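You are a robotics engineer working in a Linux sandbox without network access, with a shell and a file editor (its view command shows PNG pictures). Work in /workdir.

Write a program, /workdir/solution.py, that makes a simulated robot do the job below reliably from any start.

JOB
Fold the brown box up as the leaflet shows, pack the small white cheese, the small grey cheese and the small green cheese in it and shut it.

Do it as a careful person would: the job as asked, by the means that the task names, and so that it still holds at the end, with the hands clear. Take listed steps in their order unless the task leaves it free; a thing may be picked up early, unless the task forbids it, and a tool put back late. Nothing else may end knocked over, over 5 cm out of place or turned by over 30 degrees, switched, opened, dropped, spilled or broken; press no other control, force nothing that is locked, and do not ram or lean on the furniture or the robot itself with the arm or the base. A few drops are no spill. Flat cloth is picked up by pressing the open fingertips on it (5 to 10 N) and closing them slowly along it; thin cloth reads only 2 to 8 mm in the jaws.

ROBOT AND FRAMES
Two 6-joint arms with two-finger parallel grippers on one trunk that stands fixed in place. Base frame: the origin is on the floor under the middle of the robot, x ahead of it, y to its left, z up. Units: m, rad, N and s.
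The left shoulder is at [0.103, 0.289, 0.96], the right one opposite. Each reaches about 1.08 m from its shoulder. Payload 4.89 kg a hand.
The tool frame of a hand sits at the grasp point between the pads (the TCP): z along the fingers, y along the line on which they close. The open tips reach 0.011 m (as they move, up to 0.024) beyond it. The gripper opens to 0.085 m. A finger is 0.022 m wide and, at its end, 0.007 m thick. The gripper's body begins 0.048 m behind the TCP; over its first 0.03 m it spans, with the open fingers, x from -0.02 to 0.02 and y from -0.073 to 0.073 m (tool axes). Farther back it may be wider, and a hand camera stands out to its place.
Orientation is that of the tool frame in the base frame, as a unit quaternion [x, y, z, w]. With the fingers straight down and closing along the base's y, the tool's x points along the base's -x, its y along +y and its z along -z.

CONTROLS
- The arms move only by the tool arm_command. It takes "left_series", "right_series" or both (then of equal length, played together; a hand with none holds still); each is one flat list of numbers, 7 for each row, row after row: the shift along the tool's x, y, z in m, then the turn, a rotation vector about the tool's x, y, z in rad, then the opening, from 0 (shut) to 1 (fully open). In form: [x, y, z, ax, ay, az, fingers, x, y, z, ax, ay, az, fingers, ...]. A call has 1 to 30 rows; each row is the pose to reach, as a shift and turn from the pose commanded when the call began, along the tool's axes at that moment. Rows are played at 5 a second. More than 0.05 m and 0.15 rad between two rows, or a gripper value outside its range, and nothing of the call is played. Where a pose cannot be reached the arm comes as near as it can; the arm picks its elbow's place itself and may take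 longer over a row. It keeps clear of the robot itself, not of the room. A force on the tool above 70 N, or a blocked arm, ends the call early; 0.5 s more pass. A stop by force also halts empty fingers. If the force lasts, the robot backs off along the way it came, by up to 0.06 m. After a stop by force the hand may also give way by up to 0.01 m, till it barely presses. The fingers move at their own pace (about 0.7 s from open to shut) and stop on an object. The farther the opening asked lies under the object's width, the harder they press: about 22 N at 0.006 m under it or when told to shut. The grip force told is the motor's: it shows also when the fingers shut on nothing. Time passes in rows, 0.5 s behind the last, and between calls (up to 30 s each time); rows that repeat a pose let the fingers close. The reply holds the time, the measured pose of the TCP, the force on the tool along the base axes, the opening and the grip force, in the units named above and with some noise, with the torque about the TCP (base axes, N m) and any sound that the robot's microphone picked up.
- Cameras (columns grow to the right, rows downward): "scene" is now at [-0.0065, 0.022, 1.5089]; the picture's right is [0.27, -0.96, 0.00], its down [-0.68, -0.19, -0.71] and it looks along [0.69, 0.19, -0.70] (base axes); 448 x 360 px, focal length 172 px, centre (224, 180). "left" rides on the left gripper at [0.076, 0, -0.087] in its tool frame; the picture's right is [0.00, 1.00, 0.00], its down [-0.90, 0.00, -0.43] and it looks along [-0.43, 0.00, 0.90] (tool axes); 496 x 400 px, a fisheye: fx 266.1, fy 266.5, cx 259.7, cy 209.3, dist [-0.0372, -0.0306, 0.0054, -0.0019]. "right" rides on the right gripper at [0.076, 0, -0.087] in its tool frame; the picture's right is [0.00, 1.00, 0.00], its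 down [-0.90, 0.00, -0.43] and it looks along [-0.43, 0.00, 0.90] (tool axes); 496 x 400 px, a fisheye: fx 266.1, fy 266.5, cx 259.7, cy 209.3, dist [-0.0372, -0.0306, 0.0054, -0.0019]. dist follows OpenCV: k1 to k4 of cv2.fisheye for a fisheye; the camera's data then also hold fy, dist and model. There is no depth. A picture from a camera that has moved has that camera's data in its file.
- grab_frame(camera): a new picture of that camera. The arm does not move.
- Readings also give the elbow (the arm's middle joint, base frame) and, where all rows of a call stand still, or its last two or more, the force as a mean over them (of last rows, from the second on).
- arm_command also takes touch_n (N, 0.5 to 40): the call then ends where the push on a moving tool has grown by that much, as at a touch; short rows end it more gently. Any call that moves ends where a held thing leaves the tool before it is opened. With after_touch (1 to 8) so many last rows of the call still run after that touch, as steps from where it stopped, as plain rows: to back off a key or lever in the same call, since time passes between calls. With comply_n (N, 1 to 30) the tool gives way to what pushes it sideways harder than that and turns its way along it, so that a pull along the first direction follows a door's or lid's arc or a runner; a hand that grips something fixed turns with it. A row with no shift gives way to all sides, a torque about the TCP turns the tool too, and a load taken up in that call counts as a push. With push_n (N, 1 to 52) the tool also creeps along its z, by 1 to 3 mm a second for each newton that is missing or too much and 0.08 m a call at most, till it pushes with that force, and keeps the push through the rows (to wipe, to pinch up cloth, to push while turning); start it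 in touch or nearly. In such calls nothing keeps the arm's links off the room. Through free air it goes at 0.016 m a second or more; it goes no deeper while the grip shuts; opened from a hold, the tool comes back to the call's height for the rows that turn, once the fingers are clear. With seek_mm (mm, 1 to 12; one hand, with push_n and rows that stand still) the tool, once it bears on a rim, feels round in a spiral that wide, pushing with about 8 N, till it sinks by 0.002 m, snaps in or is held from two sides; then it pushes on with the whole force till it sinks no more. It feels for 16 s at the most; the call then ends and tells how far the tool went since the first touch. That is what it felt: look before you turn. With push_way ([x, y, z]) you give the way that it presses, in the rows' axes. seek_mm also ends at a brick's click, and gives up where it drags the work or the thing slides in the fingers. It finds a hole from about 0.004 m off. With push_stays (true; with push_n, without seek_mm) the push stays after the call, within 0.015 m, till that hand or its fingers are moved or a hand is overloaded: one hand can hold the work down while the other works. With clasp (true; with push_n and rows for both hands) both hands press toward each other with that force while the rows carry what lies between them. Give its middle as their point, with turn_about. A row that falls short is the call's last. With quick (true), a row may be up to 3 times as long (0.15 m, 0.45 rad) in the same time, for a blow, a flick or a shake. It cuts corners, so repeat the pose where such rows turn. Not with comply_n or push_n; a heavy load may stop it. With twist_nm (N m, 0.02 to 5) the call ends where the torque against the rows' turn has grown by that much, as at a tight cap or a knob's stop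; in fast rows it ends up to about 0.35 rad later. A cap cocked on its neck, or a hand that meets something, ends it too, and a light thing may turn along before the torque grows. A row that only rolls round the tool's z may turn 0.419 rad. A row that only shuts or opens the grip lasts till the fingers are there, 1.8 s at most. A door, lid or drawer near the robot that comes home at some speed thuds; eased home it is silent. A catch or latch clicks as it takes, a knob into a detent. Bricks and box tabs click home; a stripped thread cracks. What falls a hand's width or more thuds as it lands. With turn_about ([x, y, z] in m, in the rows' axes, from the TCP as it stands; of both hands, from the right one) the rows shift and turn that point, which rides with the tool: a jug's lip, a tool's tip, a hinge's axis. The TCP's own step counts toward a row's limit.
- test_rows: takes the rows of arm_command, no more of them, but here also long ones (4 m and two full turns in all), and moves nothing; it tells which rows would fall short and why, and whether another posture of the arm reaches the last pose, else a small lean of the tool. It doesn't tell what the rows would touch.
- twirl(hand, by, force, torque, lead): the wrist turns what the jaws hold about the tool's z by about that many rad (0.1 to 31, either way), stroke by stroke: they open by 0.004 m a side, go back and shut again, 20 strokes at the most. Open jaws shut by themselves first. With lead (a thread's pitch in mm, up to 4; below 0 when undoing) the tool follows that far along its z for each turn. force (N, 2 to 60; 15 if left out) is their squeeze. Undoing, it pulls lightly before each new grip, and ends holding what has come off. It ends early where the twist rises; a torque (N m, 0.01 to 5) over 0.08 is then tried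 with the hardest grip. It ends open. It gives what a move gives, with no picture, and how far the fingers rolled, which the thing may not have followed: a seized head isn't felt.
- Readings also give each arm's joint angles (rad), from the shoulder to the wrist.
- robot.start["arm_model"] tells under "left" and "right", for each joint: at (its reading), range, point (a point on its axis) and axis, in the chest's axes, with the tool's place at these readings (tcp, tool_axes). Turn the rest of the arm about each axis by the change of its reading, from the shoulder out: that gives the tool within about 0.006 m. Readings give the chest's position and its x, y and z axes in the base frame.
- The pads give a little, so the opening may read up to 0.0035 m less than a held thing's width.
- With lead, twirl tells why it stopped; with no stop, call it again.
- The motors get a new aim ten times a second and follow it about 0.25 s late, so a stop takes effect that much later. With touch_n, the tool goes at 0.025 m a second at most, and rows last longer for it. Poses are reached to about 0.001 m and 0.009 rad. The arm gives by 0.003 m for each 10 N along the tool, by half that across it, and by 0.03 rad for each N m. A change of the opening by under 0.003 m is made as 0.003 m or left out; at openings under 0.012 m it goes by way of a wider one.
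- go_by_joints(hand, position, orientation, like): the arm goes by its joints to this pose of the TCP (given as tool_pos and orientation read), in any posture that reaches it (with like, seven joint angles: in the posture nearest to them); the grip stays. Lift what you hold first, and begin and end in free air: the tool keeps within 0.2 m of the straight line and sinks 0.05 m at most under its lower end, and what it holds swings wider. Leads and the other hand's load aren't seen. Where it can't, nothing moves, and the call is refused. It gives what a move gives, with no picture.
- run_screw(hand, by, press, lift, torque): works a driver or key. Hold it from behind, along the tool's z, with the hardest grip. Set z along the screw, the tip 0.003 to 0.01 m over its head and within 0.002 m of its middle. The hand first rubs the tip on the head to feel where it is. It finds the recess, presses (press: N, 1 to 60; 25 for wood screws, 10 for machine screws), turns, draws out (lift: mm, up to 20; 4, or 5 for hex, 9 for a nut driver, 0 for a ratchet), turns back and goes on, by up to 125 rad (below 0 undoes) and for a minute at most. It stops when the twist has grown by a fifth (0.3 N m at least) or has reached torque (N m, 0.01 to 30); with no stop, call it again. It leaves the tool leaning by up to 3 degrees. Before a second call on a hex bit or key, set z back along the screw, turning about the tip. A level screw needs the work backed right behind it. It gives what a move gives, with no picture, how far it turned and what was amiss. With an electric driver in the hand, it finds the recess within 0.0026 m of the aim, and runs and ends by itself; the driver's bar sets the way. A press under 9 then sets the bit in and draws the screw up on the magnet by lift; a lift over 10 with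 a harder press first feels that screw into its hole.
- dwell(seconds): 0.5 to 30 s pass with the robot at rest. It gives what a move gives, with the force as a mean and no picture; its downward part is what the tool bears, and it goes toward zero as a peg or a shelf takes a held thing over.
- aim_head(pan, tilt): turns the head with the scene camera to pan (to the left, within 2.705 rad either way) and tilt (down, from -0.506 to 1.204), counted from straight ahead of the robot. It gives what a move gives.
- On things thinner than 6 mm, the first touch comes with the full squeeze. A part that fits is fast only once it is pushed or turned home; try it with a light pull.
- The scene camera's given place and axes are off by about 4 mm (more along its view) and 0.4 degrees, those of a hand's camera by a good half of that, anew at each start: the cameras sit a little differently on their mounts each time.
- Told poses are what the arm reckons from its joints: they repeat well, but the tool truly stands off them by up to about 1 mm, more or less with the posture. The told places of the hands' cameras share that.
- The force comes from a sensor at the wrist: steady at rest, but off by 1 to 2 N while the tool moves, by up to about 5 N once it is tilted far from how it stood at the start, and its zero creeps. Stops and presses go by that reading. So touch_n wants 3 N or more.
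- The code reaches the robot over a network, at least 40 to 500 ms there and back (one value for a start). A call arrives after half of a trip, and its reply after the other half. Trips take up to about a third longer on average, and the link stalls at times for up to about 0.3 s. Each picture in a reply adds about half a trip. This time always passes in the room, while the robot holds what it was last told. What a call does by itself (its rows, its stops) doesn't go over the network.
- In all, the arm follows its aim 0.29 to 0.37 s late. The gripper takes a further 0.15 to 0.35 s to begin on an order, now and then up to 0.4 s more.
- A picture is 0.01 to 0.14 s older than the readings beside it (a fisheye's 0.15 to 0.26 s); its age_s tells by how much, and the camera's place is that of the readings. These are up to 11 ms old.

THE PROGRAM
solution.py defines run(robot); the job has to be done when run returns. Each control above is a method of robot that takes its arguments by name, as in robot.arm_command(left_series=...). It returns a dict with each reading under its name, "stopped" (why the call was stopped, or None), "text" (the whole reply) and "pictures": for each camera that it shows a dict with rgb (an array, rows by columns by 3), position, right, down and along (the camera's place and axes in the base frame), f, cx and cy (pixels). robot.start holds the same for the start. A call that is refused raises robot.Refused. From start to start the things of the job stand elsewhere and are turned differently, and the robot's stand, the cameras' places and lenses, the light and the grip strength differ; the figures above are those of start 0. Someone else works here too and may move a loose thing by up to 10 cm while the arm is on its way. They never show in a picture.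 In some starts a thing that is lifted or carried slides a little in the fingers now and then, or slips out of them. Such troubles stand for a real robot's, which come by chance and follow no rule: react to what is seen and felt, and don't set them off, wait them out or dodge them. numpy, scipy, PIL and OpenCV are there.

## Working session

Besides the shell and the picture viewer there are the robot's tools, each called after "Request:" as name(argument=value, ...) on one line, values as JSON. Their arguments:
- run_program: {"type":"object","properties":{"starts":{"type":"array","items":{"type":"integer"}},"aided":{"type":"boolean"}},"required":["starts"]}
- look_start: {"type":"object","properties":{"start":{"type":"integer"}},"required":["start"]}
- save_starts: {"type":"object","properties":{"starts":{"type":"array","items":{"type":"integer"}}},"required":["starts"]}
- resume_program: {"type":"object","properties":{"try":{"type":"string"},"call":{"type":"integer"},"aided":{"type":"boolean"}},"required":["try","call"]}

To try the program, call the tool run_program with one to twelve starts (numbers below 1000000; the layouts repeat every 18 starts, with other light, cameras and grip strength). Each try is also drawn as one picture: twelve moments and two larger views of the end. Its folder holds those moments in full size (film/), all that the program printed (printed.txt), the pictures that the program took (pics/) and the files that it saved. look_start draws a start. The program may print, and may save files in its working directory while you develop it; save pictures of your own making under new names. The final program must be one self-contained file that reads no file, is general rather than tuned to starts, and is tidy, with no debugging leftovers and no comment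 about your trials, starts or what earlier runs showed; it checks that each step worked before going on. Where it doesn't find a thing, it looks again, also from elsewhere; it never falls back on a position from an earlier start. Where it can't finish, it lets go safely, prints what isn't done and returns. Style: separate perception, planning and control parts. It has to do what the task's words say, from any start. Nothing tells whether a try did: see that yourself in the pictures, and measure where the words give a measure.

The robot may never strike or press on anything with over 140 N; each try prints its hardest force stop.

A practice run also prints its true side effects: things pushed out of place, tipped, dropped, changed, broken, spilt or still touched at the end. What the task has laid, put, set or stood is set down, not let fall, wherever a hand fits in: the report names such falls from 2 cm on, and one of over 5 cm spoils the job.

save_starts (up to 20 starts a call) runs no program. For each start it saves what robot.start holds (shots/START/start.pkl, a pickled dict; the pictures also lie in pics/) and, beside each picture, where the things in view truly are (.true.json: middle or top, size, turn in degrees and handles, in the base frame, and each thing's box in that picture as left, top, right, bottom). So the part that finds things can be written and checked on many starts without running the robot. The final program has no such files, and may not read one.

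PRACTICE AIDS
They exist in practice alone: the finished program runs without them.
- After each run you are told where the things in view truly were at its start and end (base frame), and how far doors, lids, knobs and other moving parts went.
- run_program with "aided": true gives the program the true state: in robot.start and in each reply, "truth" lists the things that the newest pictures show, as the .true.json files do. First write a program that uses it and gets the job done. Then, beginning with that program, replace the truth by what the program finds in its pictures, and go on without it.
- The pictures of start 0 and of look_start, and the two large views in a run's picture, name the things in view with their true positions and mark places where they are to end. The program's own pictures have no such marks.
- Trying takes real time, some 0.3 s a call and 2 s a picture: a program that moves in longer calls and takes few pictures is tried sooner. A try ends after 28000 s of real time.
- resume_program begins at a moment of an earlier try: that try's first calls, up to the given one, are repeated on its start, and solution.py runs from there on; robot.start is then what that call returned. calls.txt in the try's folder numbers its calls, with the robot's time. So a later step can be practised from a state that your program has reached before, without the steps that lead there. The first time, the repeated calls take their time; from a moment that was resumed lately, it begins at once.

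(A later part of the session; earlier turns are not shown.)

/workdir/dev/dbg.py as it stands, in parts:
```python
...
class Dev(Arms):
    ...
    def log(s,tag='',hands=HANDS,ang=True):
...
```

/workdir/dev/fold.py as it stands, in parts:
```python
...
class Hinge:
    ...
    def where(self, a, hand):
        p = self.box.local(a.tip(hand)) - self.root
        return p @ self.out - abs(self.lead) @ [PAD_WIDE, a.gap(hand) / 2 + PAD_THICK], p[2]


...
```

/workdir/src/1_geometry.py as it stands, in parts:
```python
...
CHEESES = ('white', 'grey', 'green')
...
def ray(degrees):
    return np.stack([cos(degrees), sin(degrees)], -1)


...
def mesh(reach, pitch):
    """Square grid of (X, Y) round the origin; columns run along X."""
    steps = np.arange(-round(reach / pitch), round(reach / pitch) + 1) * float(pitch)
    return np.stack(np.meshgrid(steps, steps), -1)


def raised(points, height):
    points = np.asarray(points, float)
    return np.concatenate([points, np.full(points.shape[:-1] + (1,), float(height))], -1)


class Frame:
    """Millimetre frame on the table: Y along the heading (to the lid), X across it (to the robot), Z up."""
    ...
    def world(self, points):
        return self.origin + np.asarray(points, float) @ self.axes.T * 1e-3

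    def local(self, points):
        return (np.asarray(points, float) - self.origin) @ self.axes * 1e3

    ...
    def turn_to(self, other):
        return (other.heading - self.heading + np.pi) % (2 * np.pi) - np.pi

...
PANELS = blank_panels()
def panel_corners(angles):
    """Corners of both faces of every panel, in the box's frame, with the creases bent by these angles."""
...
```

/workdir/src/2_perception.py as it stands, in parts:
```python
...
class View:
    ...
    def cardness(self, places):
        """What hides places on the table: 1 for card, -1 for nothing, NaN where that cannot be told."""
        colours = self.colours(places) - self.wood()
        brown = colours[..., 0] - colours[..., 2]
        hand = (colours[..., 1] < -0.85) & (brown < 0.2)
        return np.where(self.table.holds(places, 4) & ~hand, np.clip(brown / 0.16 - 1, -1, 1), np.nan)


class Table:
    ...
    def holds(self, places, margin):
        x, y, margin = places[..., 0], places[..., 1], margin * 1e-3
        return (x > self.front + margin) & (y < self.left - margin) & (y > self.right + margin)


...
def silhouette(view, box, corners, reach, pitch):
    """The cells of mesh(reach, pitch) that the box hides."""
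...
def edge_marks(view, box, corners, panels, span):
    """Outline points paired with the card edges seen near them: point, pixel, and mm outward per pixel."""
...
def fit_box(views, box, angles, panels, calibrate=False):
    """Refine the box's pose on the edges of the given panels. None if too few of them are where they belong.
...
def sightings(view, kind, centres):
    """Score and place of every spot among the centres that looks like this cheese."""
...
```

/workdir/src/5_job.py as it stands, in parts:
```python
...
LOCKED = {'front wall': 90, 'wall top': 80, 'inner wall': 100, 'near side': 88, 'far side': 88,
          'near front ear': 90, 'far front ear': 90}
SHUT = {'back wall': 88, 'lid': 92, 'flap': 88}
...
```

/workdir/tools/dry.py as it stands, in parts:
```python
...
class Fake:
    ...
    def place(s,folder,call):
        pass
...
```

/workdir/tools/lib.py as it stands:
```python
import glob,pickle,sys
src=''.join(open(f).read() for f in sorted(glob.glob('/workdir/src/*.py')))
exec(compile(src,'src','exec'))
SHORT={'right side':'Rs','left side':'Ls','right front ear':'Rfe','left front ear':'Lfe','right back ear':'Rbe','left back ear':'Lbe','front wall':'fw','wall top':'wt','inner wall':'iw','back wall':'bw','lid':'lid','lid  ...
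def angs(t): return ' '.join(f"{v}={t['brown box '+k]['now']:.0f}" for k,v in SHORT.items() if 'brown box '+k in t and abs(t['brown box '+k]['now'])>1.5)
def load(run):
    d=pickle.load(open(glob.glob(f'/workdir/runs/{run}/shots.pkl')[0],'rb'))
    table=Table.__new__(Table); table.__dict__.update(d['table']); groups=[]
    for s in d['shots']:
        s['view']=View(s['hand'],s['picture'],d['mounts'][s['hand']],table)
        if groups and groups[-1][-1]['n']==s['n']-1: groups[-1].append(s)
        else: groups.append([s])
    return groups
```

View /workdir/view/a.png

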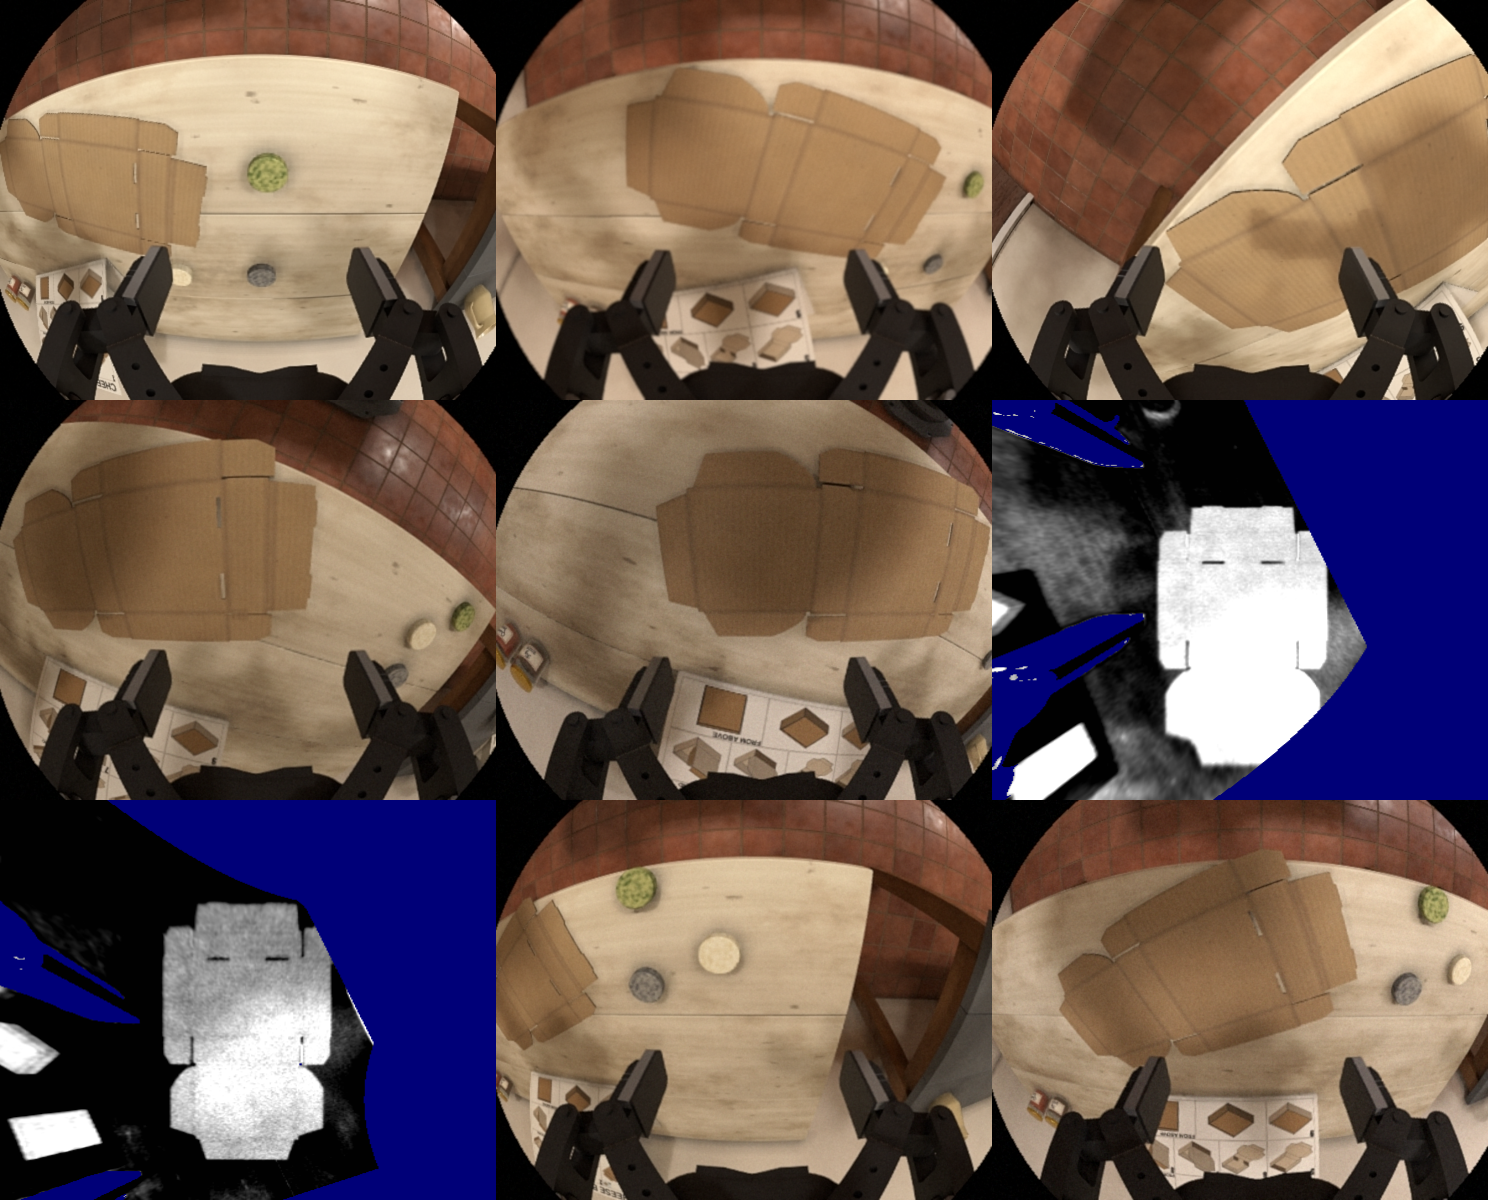

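```bash
cd /workdir && cat > /tmp/t.py <<'E'
exec(open('/workdir/tools/lib.py').read())
W=np.array([(6,0),(12,16),(22,25),(37,34),(50,40),(129,40),(145,0)],float)
print('bw\\lid',list(range(10,91,10)))
for bw in range(40,91,10):
    row=[]
    for lid in range(10,91,10):
        P=(82,1.5)+49*ray(bw)+W[:,:1]*ray(bw+lid)+W[:,1:]*ray(bw+lid+90)
        row.append(round(min(-cv2.pointPolygonTest(P.astype(np.float32),c,True) for c in((80.5,48),(77.5,48),(80.5,40),(80.5,30))),1))
    print(bw,row)
G=load('038_start17')
g=[g for g in G if g[0]['n']==35][0]; box=Frame(*g[0]['box']); views=[s['view'] for s in g]
for v in views:
    b=fit_box([v],box,{},PANELS); print(v.hand,b and (box.local(b.origin),np.degrees(box.turn_to(b))))
    for span in (12,6,3):
        (p,_,_),vis=edge_marks(v,b or box,panel_corners({}),PANELS,span); print(span,len(p),vis)
print(fit_box(views,box,{},PANELS))
import re
for r in sorted(glob.glob('/workdir/runs/038*')):
    for l in open(r+'/log.txt'):
        if 'FIT True' in l: print(r[-7:],l[l.index('after'):].strip())
E
python3 /tmp/t.py
```

```text
bw\lid [10, 20, 30, 40, 50, 60, 70, 80, 90]
40 [34.8, 31.2, 26.7, 21.3, 15.6, 9.5, 2.8, -4.3, -11.6]
50 [26.9, 23.4, 19.4, 14.7, 9.4, 3.7, -1.9, -7.8, -13.8]
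60 [19.7, 16.2, 12.7, 8.9, 4.8, 0.3, -4.3, -8.9, -11.0]
70 [14.5, 11.6, 8.5, 5.3, 2.2, -1.4, -5.1, -8.2, -6.8]
80 [10.8, 9.2, 7.5, 5.2, 2.9, 0.8, -1.3, -3.1, -4.0]
90 [8.4, 8.2, 7.3, 6.5, 5.6, 4.7, 3.8, 3.0, 2.3]
left (array([4.66101986, 0.23432172, 0.        ]), np.float64(-0.12308101697814405))
12 260 292
6 260 292
3 260 292
right (array([-0.50927879, -4.88861073,  0.        ]), np.float64(-0.10929628785979932))
12 283 344
6 283 344
3 283 344
None
_start1 after B(1.4 0.0) 0.3 {'left': '(2.2 -0.1 2.0 -3.5 0.7 3.2)', 'right': '(1.1 -0.7 2.2 -2.4 0.1 3.5)'}
start10 after B(2.0 -0.2) -0.1 {'left': '(-0.0 -1.3 -0.0 -2.1 -1.2 1.1)', 'right': '(3.0 1.2 -1.6 1.0 2.7 2.8)'}
start12 after B(0.2 -1.1) 0.1 {'left': '(-0.2 -0.0 2.2 -0.3 -0.8 -1.3)', 'right': '(1.2 -1.2 -0.1 0.7 0.6 4.5)'}
start15 after B(0.1 -0.9) -0.3 {'left': '(1.6 0.7 -1.5 -4.4 3.0 -7.1)', 'right': '(-0.6 3.4 3.8 -2.6 4.5 -7.2)'}
_start2 after B(0.4 -0.1) -0.0 {'left': '(-1.2 1.3 -7.1 -3.3 -2.2 -0.6)', 'right': '(-2.8 0.3 -1.9 -3.8 -0.3 -2.4)'}
_start3 after B(0.2 -1.2) -0.5 {'left': '(0.8 2.5 5.0 -4.5 4.9 -9.6)', 'right': '(0.2 -0.3 -1.0 -4.0 7.3 -5.5)'}
_start4 after B(0.3 -1.4) -0.2 {'left': '(1.2 -2.0 1.5 -2.5 0.8 -0.5)', 'right': '(-2.5 -0.4 -5.0 -0.7 -0.9 -2.8)'}
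_start5 after B(-0.1 -0.4) 0.3 {'left': '(-1.9 1.0 2.0 -1.4 -1.7 3.2)', 'right': '(0.1 -0.1 -0.7 -0.6 -0.6 3.0)'}
_start6 after B(-0.7 -1.7) -0.1 {'left': '(-1.6 2.6 1.9 -3.6 -0.3 -2.5)', 'right': '(-0.7 1.5 -6.8 -2.5 2.1 0.4)'}
_start7 after B(-0.4 -1.5) -0.1 {'left': '(2.4 2.6 2.0 -4.8 3.6 -3.5)', 'right': '(-2.9 1.4 -0.4 -2.7 5.7 -4.1)'}
```

```bash
cd /workdir && python3 - <<'E'
import glob,re
for r in sorted(glob.glob('runs/038*')):
    out=[];L=open(r+'/log.txt').read().split('\n')
    for i,l in enumerate(L):
        if l.startswith('=='): out.append('|'+l[3])
        if ' pry:' in l and 'pry:' in L[i+1]:
            F=re.search(r'F\(([^)]*)\)',l)[1].split(); f=max(abs(int(F[0])),abs(int(F[1])))
            out.append(str(f))
    print(r[-7:],' '.join(out))
E
awk '/^== 4/,/^== 5/' runs/038_start5/log.txt | grep -E 'feel_hinge:80[5-9]|pry|!!|FIT|SEEN|hold_down:779' | sed 's/Rs=.*Lfe=[0-9]*//' | cut -c1-130 | head -44
```

```text
_start1 |0 |1 |2 15 20 |3 |4 12 |5 |6 0 19 20 15 |7 |8 |9
start10 |0 |1 |2 0 21 20 |3 |4 12 |5 |6 0 19 19 0 21 |7 |8 |9
start12 |0 |1 |2 15 20 |3 |4 12 |5 |6 17 21 16 |7 |8 |9
start15 |0 |1 |2 17 18 |3 |4 11 |5 |6 17 20 16 |7 |8 |9
start17 |0 |1
_start2 |0 |1 |2 15 20 |3 |4 11 |5 |6 16 20 17 |7 |8 |9
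_start3 |0 |1 |2 18 19 |3 |4 13 |5 |6 0 19 19 16 |7 |8 |9
_start4 |0 |1 |2 14 19 |3 |4 12 |5 |6 19 20 17 |7 |8 |9
_start5 |0 |1 |2 17 21 |3 |4 1 1 1 1 1 1 1 1 12 |5 |6 18 22 16 |7 |8 |9
_start6 |0 |1 |2 16 18 |3 |4 12 |5 |6 16 1 25 1 22 |7 |8 |9
_start7 |0 |1 |2 17 20 |3 |4 12 |5 |6 19 20 15 |7 |8 |9
_start9 |0 |1
#119 217.1 hold_down:779 push_n=35 |R(-0.1 40.2 6.2) F(4 -3 36) g0/29.3 |  B(0.5 -0.6) -0.3
#122 221.1 feel_hinge:805 |L(0.6 -197.3 0.9) F(0 -1 0) g0/31.9 |  B(0.5 -0.4) -0.3
#123 222.7 feel_hinge:806 touch_n=5 |L(-0.3 -186.7 2.8) F(-0 1 2) g0/32.8 |  B(0.5 -0.4) -0.3
#124 224.5 pry:815 |L(0.8 -160.0 31.2) F(0 -1 -1) g0/32.1 |  B(0.5 -0.4) -0.3
#125 225.8 pry:817 |L(0.3 -191.8 -0.1) F(-0 -0 2) g0/31.9 |  B(0.5 -0.4) -0.3
#128 230.0 feel_hinge:805 |L(-0.1 -196.6 0.9) F(1 -1 0) g0/32.0 |  B(0.5 -0.2) -0.3
#129 231.5 feel_hinge:806 touch_n=5 |L(-1.3 -188.2 2.8) F(-0 1 2) g0/32.7 |  B(0.5 -0.2) -0.3
#130 233.4 pry:815 |L(1.0 -160.5 29.9) F(1 -1 -0) g0/32.1 |  B(0.5 -0.2) -0.3
#131 234.6 pry:817 |L(0.8 -194.0 -0.2) F(0 -1 0) g0/31.7 |  B(0.5 -0.2) -0.3
#134 238.8 feel_hinge:805 |L(-0.0 -197.3 0.4) F(1 -1 -0) g0/32.0 |  B(0.5 -0.2) -0.3
#135 240.4 feel_hinge:806 touch_n=5 |L(-0.7 -186.1 2.7) F(-0 0 2) g0/32.3 |  B(0.5 -0.2) -0.3
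#136 242.3 pry:815 |L(0.4 -157.1 28.8) F(0 -1 -1) g0/32.2 |  B(0.5 0.0) -0.3
#137 243.5 pry:817 |L(0.2 -191.6 -0.2) F(1 -0 2) g0/31.8 |  B(0.5 0.0) -0.3
!! roll_front: the card does not lift
  FIT False before B(1.8 2.6) -0.3 after - 
  FIT False before B(-2.2 2.6) -0.3 after B(-1.4 0.1) -0.6 
  SEEN {'front wall': 0, 'wall top': 0, 'inner wall': 0, 'near side': 78, 'far side': 78, 'near front ear': 84, 'far front ear': 8
#149 263.4 hold_down:779 push_n=35 |R(0.0 39.7 6.3) F(1 -7 36) g0/30.1 |  B(-1.4 0.1) -0.6
#152 269.3 feel_hinge:805 |L(0.6 -196.3 1.5) F(0 -0 -0) g0/29.3 |  B(-1.4 0.3) -0.6
#153 271.0 feel_hinge:806 touch_n=5 |L(0.3 -187.8 2.5) F(0 1 3) g0/29.8 |  B(-1.4 0.3) -0.6
#154 272.9 pry:815 |L(0.4 -162.7 32.3) F(0 -1 -1) g0/28.8 |  B(-1.4 0.3) -0.6
#155 274.1 pry:817 |L(0.2 -194.3 -0.1) F(1 0 1) g0/29.8 |  B(-1.4 0.5) -0.6
#158 278.3 feel_hinge:805 |L(0.5 -196.5 0.8) F(1 -1 -0) g0/30.2 |  B(-1.4 0.5) -0.6
#159 279.9 feel_hinge:806 touch_n=5 |L(-0.6 -186.3 2.5) F(1 1 3) g0/29.5 |  B(-1.4 0.5) -0.6
#160 281.7 pry:815 |L(0.6 -159.3 30.3) F(0 -1 -0) g0/30.1 |  B(-1.4 0.5) -0.6
#161 283.0 pry:817 |L(0.4 -192.5 -0.0) F(1 -1 2) g0/29.8 |  B(-1.4 0.5) -0.6
#164 287.2 feel_hinge:805 |L(-1.0 -196.9 0.7) F(1 -1 -0) g0/29.1 |  B(-1.4 0.5) -0.6
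#165 288.6 feel_hinge:806 touch_n=5 |L(-1.0 -186.1 2.6) F(0 -3 3) g0/29.9 |  B(-1.4 0.5) -0.6
!! roll_front: the edge of the card is not where it was seen
  FIT False before B(0.3 3.9) -0.6 after B(-10.5 -0.1) -2.7 
  SEEN {'front wall': 0, 'wall top': 0, 'inner wall': 0, 'near side': 78, 'far side': 78, 'near front ear': 84, 'far front ear': 8
#174 305.2 hold_down:779 push_n=35 |R(-0.3 40.1 6.1) F(1 -6 36) g0/30.3 |  B(-10.6 -0.0) -2.7
#177 309.3 feel_hinge:805 |L(-0.2 -197.0 0.3) F(0 -1 0) g0/31.8 |  B(-10.6 -0.0) -2.7
#178 310.9 feel_hinge:806 touch_n=5 |L(-0.7 -186.2 2.8) F(-0 -0 2) g0/32.4 |  B(-10.6 -0.0) -2.7
#179 312.7 pry:815 |L(0.5 -160.1 31.3) F(0 -1 -1) g0/31.8 |  B(-10.6 -0.0) -2.7
#180 314.0 pry:817 |L(1.0 -192.0 -0.0) F(2 0 3) g0/32.3 |  B(-10.6 -0.0) -2.7
#183 318.1 feel_hinge:805 |L(-0.1 -196.7 1.1) F(0 -1 -0) g0/32.4 |  B(-10.6 0.2) -2.7
#184 319.6 feel_hinge:806 touch_n=5 |L(0.2 -188.2 2.4) F(0 2 4) g0/32.1 |  B(-10.6 0.2) -2.7
#185 321.5 pry:815 |L(0.1 -161.3 30.1) F(0 -1 -0) g0/32.7 |  B(-10.6 0.2) -2.7
#186 322.7 pry:817 |L(-0.5 -194.7 -0.1) F(0 -0 1) g0/32.8 |  B(-10.6 0.2) -2.7
#189 326.8 feel_hinge:805 |L(-0.5 -196.9 1.0) F(0 -1 -0) g0/31.6 |  B(-10.6 0.4) -2.7
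#190 328.3 feel_hinge:806 touch_n=5 |L(-0.7 -188.5 2.9) F(-0 1 3) g0/32.2 |  B(-10.6 0.4) -2.7
#191 330.2 pry:815 |L(0.5 -160.2 28.6) F(0 -1 -1) g0/32.4 |  B(-10.6 0.4) -2.7
#192 331.4 pry:817 |L(0.2 -194.7 -0.2) F(1 -0 2) g0/32.5 |  B(-10.6 0.4) -2.7
```

```bash
cd /workdir && cat > /tmp/t.py <<'E'
exec(open('/workdir/tools/lib.py').read())
import os,collections
rows=[]
for r in sorted(glob.glob('/workdir/runs/038*')):
    G=load(os.path.basename(r)); known={}
    for g in G:
        for s in g: known.update({k:t for k,t in s['truth'].items() if 'cheese' in k})
        for s in g:
            if s['where'] not in('find_things','find_cheeses','aim_at_cheese') and not (s['where']=='locate_box' and s['angles'].get('back wall') in range(20,60)): continue
            if r.endswith('start9') and s['n']>40: continue
            v=s['view']; table=v.table
            for kind in CHEESES:
                c=(v.place[:2]+mesh(400 if 'find' in s['where'] else 240,4)*1e-3).reshape(-1,2); c=c[table.holds(c,0)&(c[:,0]<table.front+0.55)]
                t=np.array(known[f'small {kind} cheese']['centre'][:2])
                for score,p in sightings(v,kind,c):
                    rows.append((r[-7:],s['n'],s['where'],kind,score,np.linalg.norm(p-t)*1e3,np.linalg.norm(p-v.place[:2]),p))
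pickle.dump(rows,open('/tmp/rows.pkl','wb'))
for w in ('find','aim','locate'):
    for kind in CHEESES:
        R=[x for x in rows if x[2].startswith(w) and x[3]==kind]
        print(w,kind,'true',np.round(np.percentile([x[4] for x in R if x[5]<15],[0,10,50]),2),len(R),'false',[(x[0][-2:],x[1],round(x[4],2),round(x[6],2)) for x in R if x[5]>=15])
E
time python3 /tmp/t.py 2>&1 | sed 's/np.float[0-9]*//g' | cut -c1-900
```

```text
find white true [0.73 0.88 0.98] 151 false [('t1', 2, (0.67), (0.5)), ('t1', 2, (0.63), (0.29)), ('t1', 2, (0.62), (0.32)), ('t1', 2, (0.65), (0.26)), ('t1', 2, (0.61), (0.32)), ('t1', 3, (0.63), (0.11)), ('t1', 3, (0.61), (0.27)), ('t1', 3, (0.61), (0.22)), ('t1', 3, (0.6), (0.13)), ('t1', 3, (0.62), (0.15)), ('t1', 5, (0.82), (0.41)), ('t1', 6, (0.71), (0.41)), ('t1', 6, (0.63), (0.39)), ('10', 2, (0.76), (0.41)), ('10', 2, (0.6), (0.06)), ('10', 2, (0.61), (0.31)), ('10', 2, (0.61), (0.23)), ('10', 3, (0.81), (0.42)), ('10', 3, (0.74), (0.47)), ('10', 3, (0.6), (0.38)), ('10', 5, (0.74), (0.27)), ('10', 5, (0.68), (0.43)), ('10', 5, (0.66), (0.4)), ('10', 5, (0.64), (0.48)), ('10', 5, (0.65), (0.39)), ('10', 5, (0.64), (0.35)), ('10', 5, (0.62), (0.45)), ('10', 5, (0.62), (0.32)), ('10', 6, (0.75), (0.35)), ('10', 6, (0.68), (0.33)), ('10', 6, (0.61), (0.34)), ('12', 5, (0.67), (0.45)
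find grey true [0.69 0.8  0.86] 43 false []
find green true [0.72 0.75 0.86] 29 false []
aim white true [0.97 0.98 1.  ] 42 false [('t1', 192, (0.62), (0.18)), ('t1', 192, (0.74), (0.08)), ('t1', 206, (0.6), (0.15)), ('10', 217, (0.67), (0.27)), ('15', 253, (0.66), (0.22)), ('17', 9, (0.66), (0.22)), ('17', 9, (0.68), (0.17)), ('17', 9, (0.6), (0.12)), ('t2', 9, (0.69), (0.23)), ('t2', 22, (0.64), (0.3)), ('t2', 240, (0.61), (0.17)), ('t3', 22, (0.64), (0.32)), ('t4', 9, (0.6), (0.17)), ('t4', 9, (0.66), (0.18)), ('t4', 22, (0.67), (0.2)), ('t4', 227, (0.75), (0.22)), ('t6', 227, (0.67), (0.18)), ('t7', 9, (0.66), (0.15)), ('t7', 203, (0.61), (0.21)), ('t7', 231, (0.62), (0.23)), ('t9', 24, (0.68), (0.09)), ('t9', 37, (0.68), (0.08))]
aim grey true [0.64 0.87 0.92] 24 false []
aim green true [0.81 0.89 0.95] 35 false []
locate white true [0.96 0.98 1.  ] 62 false [('t1', 190, (0.71), (0.31)), ('t1', 204, (0.73), (0.32)), ('t1', 218, (0.74), (0.32)), ('t1', 232, (0.71), (0.32)), ('12', 210, (0.71), (0.31)), ('12', 224, (0.66), (0.31)), ('12', 238, (0.6), (0.31)), ('12', 252, (0.7), (0.31)), ('15', 251, (0.7), (0.31)), ('15', 265, (0.66), (0.31)), ('15', 279, (0.67), (0.31)), ('t3', 241, (0.7), (0.31)), ('t3', 256, (0.75), (0.31)), ('t3', 286, (0.75), (0.31)), ('t6', 210, (0.71), (0.31)), ('t6', 210, (0.67), (0.27)), ('t6', 225, (0.7), (0.31)), ('t6', 225, (0.64), (0.27)), ('t6', 239, (0.66), (0.31)), ('t6', 239, (0.65), (0.27)), ('t6', 253, (0.68), (0.31)), ('t6', 253, (0.63), (0.27)), ('t7', 201, (0.76), (0.31)), ('t7', 215, (0.76), (0.31)), ('t7', 229, (0.74), (0.31)), ('t7', 243, (0.75), (0.31))]
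locate grey true [0.67 0.71 0.89] 30 false []
locate green true [0.76 0.79 0.86] 28 false []
real	0m19.820s
user	0m20.042s
sys	0m0.704s
```

```bash
cd /workdir && python3 - <<'E'
import glob,re
for r in sorted(glob.glob('runs/038*')):
    if r.endswith('t5'): continue
    L=open(r+'/log.txt').read().split('\n')
    for i,l in enumerate(L):
        if ' pry:' in l and 'pry:' in L[i+1]:
            F=re.search(r'F\(([^)]*)\)',l)[1].split(); f=max(abs(int(F[0])),abs(int(F[1])))
            if f<5 or r.endswith('t7'): print(r[-7:],f,[re.search(r'\|[LR](\([^)]*\) F\([^)]*\))',x)[1] for x in L[i-3:i]])
E
```

```text
_start1 0 ['(-140.9 204.0 -0.4) F(1 0 0)', '(-140.0 205.6 0.5) F(0 -1 -1)', '(-134.5 205.0 0.4) F(1 -0 1)']
start10 0 ['(-152.3 25.2 -0.4) F(-1 -0 2)', '(-150.9 25.4 -0.0) F(-0 -0 0)', '(-144.8 25.2 1.1) F(-2 0 1)']
start10 0 ['(-141.8 205.4 -0.5) F(-0 -0 2)', '(-139.2 204.9 0.4) F(0 -0 0)', '(-132.7 204.9 -0.0) F(-0 -0 1)']
start10 0 ['(-25.3 341.9 -0.2) F(1 -0 2)', '(-24.6 339.5 0.4) F(0 -0 1)', '(-24.5 336.8 0.3) F(0 -0 1)']
_start3 0 ['(-141.4 204.6 0.5) F(-0 -0 2)', '(-139.3 205.5 0.8) F(-0 -0 1)', '(-133.2 204.6 1.8) F(-0 -1 1)']
_start6 1 ['(140.7 204.9 -0.0) F(1 1 2)', '(140.0 205.2 0.7) F(-0 0 1)', '(135.9 204.9 -0.3) F(2 -0 0)']
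_start6 1 ['(-25.4 341.4 -0.3) F(1 1 1)', '(-25.0 339.7 0.3) F(0 1 -0)', '(-25.1 336.5 0.4) F(-0 2 0)']
_start7 17 ['(-153.2 24.6 -0.1) F(0 -0 2)', '(-151.1 25.3 -0.1) F(1 -1 2)', '(-147.6 25.4 0.1) F(-0 -0 1)']
_start7 20 ['(153.0 0.1 -2.6) F(0 -0 1)', '(150.7 0.3 -1.4) F(1 -0 -0)', '(146.4 -0.1 -1.9) F(0 0 0)']
_start7 12 ['(0.1 -199.3 -0.5) F(1 -0 2)', '(0.1 -196.4 -0.3) F(0 -1 1)', '(-0.3 -191.3 -0.3) F(1 -1 1)']
_start7 19 ['(-140.7 204.3 -0.0) F(0 0 1)', '(-139.9 205.0 1.1) F(-0 -1 1)', '(-134.7 205.4 1.4) F(-0 -1 0)']
_start7 20 ['(141.1 204.9 -3.0) F(-0 -1 1)', '(139.7 205.0 -2.7) F(0 -1 0)', '(135.1 204.9 -3.3) F(2 0 0)']
_start7 15 ['(-24.8 341.4 -0.1) F(-2 -0 2)', '(-25.0 339.7 0.6) F(-0 0 0)', '(-24.9 334.8 0.5) F(-0 -0 -0)']
```

```bash
cd /workdir && grep -E '^==|CHEESE|!!|>>|SEEN.*lid.*true' runs/038_start15/log.txt | sed 's/Rs=.*iw=[0-9]*//' | cut -c1-150; awk '/^== 8/,/^== 9/' runs/038_start3/log.txt | grep -E '^==|CHEESE|!!|>>' | cut -c1-120
```

```text
== 0 find the box and the cheeses (after call 0, real 0)
  CHEESE white (0.670 0.124) true [0.674, 0.124, 0.749] err (-3.5 0.3)
  CHEESE grey (0.867 0.154) true [0.87, 0.156, 0.749] err (-3.2 -1.6)
  CHEESE green (0.990 0.048) true [0.993, 0.048, 0.749] err (-2.8 -0.2)
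== 1 lay the blank out (after call 6, real 16)
  CHEESE white (0.670 0.124) true [0.674, 0.124, 0.749] err (-4.0 0.2)
  CHEESE green (0.990 0.047) true [0.993, 0.048, 0.749] err (-2.9 -1.1)
!! shift_cheese: the jaws closed on nothing
  CHEESE green (1.020 -0.027) true [1.023, -0.027, 0.749] err (-3.0 0.2)
  CHEESE green (1.017 -0.030) true [1.023, -0.027, 0.749] err (-6.3 -2.7)
== 2 raise the sides (after call 67, real 177)
== 3 fold the front ears in (after call 101, real 324)
== 4 roll and lock the front wall (after call 115, real 407)
    >> stopped in row 3 (left hand): the held thing left the tool; the commanded pose is now the measured one
    >> stopped in row 1 (left hand): the held thing left the tool; the commanded pose is now the measured one
    >> stopped in row 2 (left hand): the held thing left the tool; the commanded pose is now the measured one
    >> heard: click, click
== 5 fold the back ears in (after call 176, real 646)
== 6 crease the wings and the flap (after call 190, real 722)
== 7 raise the back wall (after call 240, real 921)
== 8 pack the cheeses (after call 251, real 982)
  CHEESE white (0.668 0.169) true [0.67, 0.168, 0.749] err (-1.7 1.5)
  CHEESE white (0.782 -0.102) true [0.782, -0.103, 0.752] err (-0.1 0.7)
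  CHEESE grey (0.869 0.157) true [0.87, 0.156, 0.749] err (-1.4 1.0)
  CHEESE grey (0.706 -0.105) true [0.707, -0.105, 0.752] err (-0.7 -0.3)
  CHEESE green (0.770 0.175) true [0.771, 0.175, 0.749] err (-0.8 0.4)
  CHEESE green (0.745 -0.159) true [0.744, -0.157, 0.752] err (1.5 -1.8)
== 9 shut the box (after call 293, real 1098)
  SEEN {'back wall': 88, 'lid': 92, 'flap': 50} true  bw=87 lid=93 flap=86 Rw=88
  SEEN {'back wall': 88, 'lid': 92, 'flap': 50} true  bw=87 lid=93 flap=86 Rw=88
  SEEN {'back wall': 88, 'lid': 92, 'flap': 50} true  bw=88 lid=93 flap=86 Rw=88
  SEEN {'back wall': 88, 'lid': 92, 'flap': 88} true  bw=88 lid=94 flap=86 Rw=88
!! done  bw=88 lid=94 flap=86 Rw=88
== 8 pack the cheeses (after call 241, real 970)
  CHEESE white (0.653 0.268) true [0.655, 0.268, 0.749] err (-2.4 0.4)
  CHEESE white (0.794 -0.102) true [0.794, -0.102, 0.752] err (0.0 0.5)
  CHEESE grey (0.853 0.278) true [0.854, 0.279, 0.749] err (-0.7 -0.5)
  CHEESE grey (0.716 -0.107) true [0.716, -0.106, 0.752] err (0.2 -1.1)
  CHEESE green (0.914 0.205) true [0.915, 0.205, 0.749] err (-1.4 0.1)
  CHEESE green (0.757 -0.160) true [0.755, -0.159, 0.752] err (2.1 -1.3)
== 9 shut the box (after call 286, real 1101)
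```

```bash
cd /workdir && awk '/^== 4/,/^== 5/' runs/038_start15/log.txt | grep -E 'roll_front:(89[0-9])|>>|SEEN|!!' | sed 's/Rs=.*Lfe=[0-9]*//' | cut -c1-140 | head -24; python3 - <<'E'
import glob,re
for r in sorted(glob.glob('/workdir/runs/038*')):
    L=[l for l in open(r+'/log.txt') if 'roll_front:892' in l or 'roll_front:895' in l or ('press_wall' in l and 'push_n=50' in l)]
    print(r[-7:],' '.join(re.sub(r'.*\|[LR]\(\S+ \S+ (\S+)\) F\(\S+ \S+ (\S+)\) (g\S+).*wt=(\d+).*\n',r'[z\1 F\2 \3 wt\4]',l) for l in L[-5:])[:200])
E
cat > /tmp/t.py <<'E'
exec(open('/workdir/tools/lib.py').read())
G=[g for g in load('038_start15') if g[0]['angles'].get('lid')==92]
g=G[0]; box=Frame(*g[0]['box']); A=g[0]['angles']; views=[s['view'] for s in g]
box=fit_box(views,box,A,[n for n in PANELS if n not in SHUT and (not A.get(n) or n in LOCKED)])
ims=[]
for s in g:
    ims.append(s['picture']['rgb']); c=s['view'].cardness(box.world(raised(mesh(200,1),0)))
    im=np.where(np.isnan(c)[...,None],[0,0,120],np.nan_to_num(c)[...,None]*127+128).astype(np.uint8)
    m=silhouette(s['view'],box,panel_corners(A),200,1).astype(np.uint8); cv2.drawContours(im,cv2.findContours(m,0,1)[0],-1,(255,0,0))
    ims.append(im[:400,:400])
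cv2.imwrite('/workdir/view/a.png',np.hstack(ims)[...,::-1])
E
python3 /tmp/t.py
```

```text
#131 252.6 roll_front:890 |L(40.0 -45.4 67.7) F(0 -2 1) g85/0.0 |  fw=86 wt=3 iw=72 B(-1.2 1.7) -0.7
#132 255.1 roll_front:891 |L(41.1 -69.9 59.2) F(-0 -1 0) g34/0.2 |  fw=86 wt=2 iw=70 B(-1.2 1.7) -0.7
#133 258.7 roll_front:892 |L(38.6 -66.9 31.4) F(-1 -4 12) g43/8.5 |  fw=90 wt=2 iw=100 B(-1.2 1.7) -0.7
#134 260.2 roll_front:895 |L(39.1 -68.6 27.0) F(-2 2 7) g42/4.2 |  fw=89 wt=4 iw=99 B(-1.2 1.7) -0.7
#135 262.3 roll_front:895 |L(39.8 -74.5 26.4) F(2 1 1) g38/7.5 |  fw=85 wt=5 iw=98 B(-1.2 1.7) -0.7
    >> stopped in row 3 (left hand): the held thing left the tool; the commanded pose is now the measured one
#136 263.4 roll_front:895 |L(40.0 -74.8 26.2) F(1 1 8) g38/7.4 |  fw=85 wt=5 iw=98 B(-1.2 1.7) -0.7
#137 264.9 roll_front:895 |L(40.1 -75.4 26.3) F(1 9 7) g38/6.8 |  fw=84 wt=5 iw=98 B(-1.2 1.7) -0.7
#138 266.2 roll_front:896 |R(2.2 41.7 74.3) F(1 -1 0) g0/21.5 |  fw=84 wt=5 iw=99 B(-1.8 0.5) -0.7
#146 281.6 roll_front:898 |L(40.3 -78.0 30.5) F(1 -0 3) g35/0.4 |  fw=83 wt=6 iw=94 B(-2.4 1.7) 0.3
    >> stopped in row 1 (left hand): the held thing left the tool; the commanded pose is now the measured one
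#147 283.8 roll_front:898 |L(39.2 -76.4 26.2) F(1 3 10) g36/6.3 |  fw=84 wt=6 iw=99 B(-2.4 1.7) 0.3
#148 285.1 roll_front:899 |L(40.1 -78.1 104.2) F(1 1 -1) g32/0.1 |  fw=49 wt=3 iw=72 B(1.1 19.9) 1.3
    >> stopped in row 2 (left hand): the held thing left the tool; the commanded pose is now the measured one
#149 287.2 roll_front:899 |L(39.8 -76.2 111.3) F(1 1 -1) g30/0.1 |  fw=49 wt=3 iw=72 B(1.1 19.9) 1.3
  SEEN {'front wall': 45, 'wall top': 25, 'inner wall': 70, 'near side': 78, 'far side': 78, 'near front ear': 84, 'far front ear': 84} true
#158 306.4 roll_front:890 |L(39.4 -45.4 67.2) F(1 -1 -0) g85/0.3 |  fw=89 wt=3 iw=72 B(-0.7 -1.2) 0.0
#159 308.9 roll_front:891 |L(39.5 -70.3 59.1) F(-0 0 -0) g34/0.6 |  fw=89 wt=3 iw=72 B(-0.7 -1.0) 0.0
#160 312.7 roll_front:892 |L(38.4 -64.8 45.1) F(5 -2 37) g40/20.4 |  fw=91 wt=8 iw=104 B(-0.9 -1.0) 0.0
#161 314.2 roll_front:895 |L(38.9 -68.2 41.7) F(6 -1 35) g32/14.0 |  fw=91 wt=14 iw=108 B(-1.1 -1.0) 0.0
#162 315.7 roll_front:895 |L(39.0 -71.3 37.8) F(5 5 28) g27/22.1 |  fw=90 wt=20 iw=113 B(-1.1 -1.0) 0.0
#163 317.9 roll_front:895 |L(38.9 -74.2 31.0) F(2 10 16) g22/24.5 |  fw=90 wt=32 iw=118 B(-1.1 -1.0) 0.0
#164 320.3 roll_front:896 |R(2.0 40.7 75.2) F(-0 -1 0) g0/22.5 |  fw=90 wt=51 iw=122 B(-1.1 -1.0) 0.0
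    >> heard: click, click
_start1 [z51.3 F47 g39/21.4 wt2] [z35.9 F27 g27/10.1 wt26] [z27.5 F12 g22/24.3 wt36] [z22.3 F3 g11/19.6 wt51] [z50.9 F51 g0/34.1 wt90]
start10 #112 223.7 roll_front:892 |L(38.7 -60.2 53.7) F(3 3 50) g42/28.5 | Rs=79 Ls=79 Rfe=93 Lfe=94 fw=91 iw=94 B(0.9 2.2) -0.4
 [z39.8 F32 g32/20.1 wt17] [z35.1 F23 g20/13.5 wt34] [z28.6 F12 g10/10.2 wt54] 
start12 [z39.6 F30 g40/18.7 wt12] [z37.7 F31 g28/13.9 wt22] [z29.3 F14 g22/24.6 wt34] [z23.7 F4 g12/19.8 wt49] [z51.4 F48 g0/33.0 wt81]
start15 [z45.1 F37 g40/20.4 wt8] [z41.7 F35 g32/14.0 wt14] [z37.8 F28 g27/22.1 wt20] [z31.0 F16 g22/24.5 wt32] [z52.1 F50 g0/19.0 wt91]
start17 
_start2 [z53.2 F52 g42/30.6 wt2] [z34.2 F24 g27/6.6 wt21] [z29.0 F14 g20/17.3 wt35] [z24.8 F5 g12/17.3 wt48] [z50.7 F49 g0/29.9 wt90]
_start3 [z36.6 F18 g50/18.4 wt6] [z35.7 F21 g47/19.0 wt9] [z35.4 F20 g44/16.5 wt13] [z35.7 F24 g35/19.0 wt24] [z51.5 F50 g0/19.0 wt90]
_start4 [z37.7 F28 g27/8.9 wt23] [z31.1 F2 g22/32.8 wt33] [z25.9 F10 g16/5.5 wt41] [z22.9 F4 g12/16.8 wt50] [z51.9 F49 g0/31.8 wt82]
_start5 #215 376.3 roll_front:892 |L(37.3 -61.7 52.9) F(4 -3 50) g42/30.3 | Rs=79 Ls=79 Rfe=92 Lfe=96 fw=91 iw=95 B(-10.3 3.4) -2.4
 [z36.8 F27 g35/30.0 wt20] [z30.7 F17 g17/9.8 wt40] [z23.6 F4 g11/15.3 wt54]
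_start6 [z38.8 F22 g38/10.8 wt12] [z30.5 F14 g26/6.0 wt28] [z24.2 F4 g17/6.5 wt40] [z22.3 F-1 g12/15.6 wt51] [z50.9 F50 g0/33.4 wt90]
_start7 [z45.7 F39 g41/20.7 wt6] [z41.9 F38 g29/11.9 wt14] [z37.7 F27 g25/33.5 wt21] [z31.4 F16 g20/27.5 wt34] [z51.2 F51 g0/27.6 wt90]
_start9 
```

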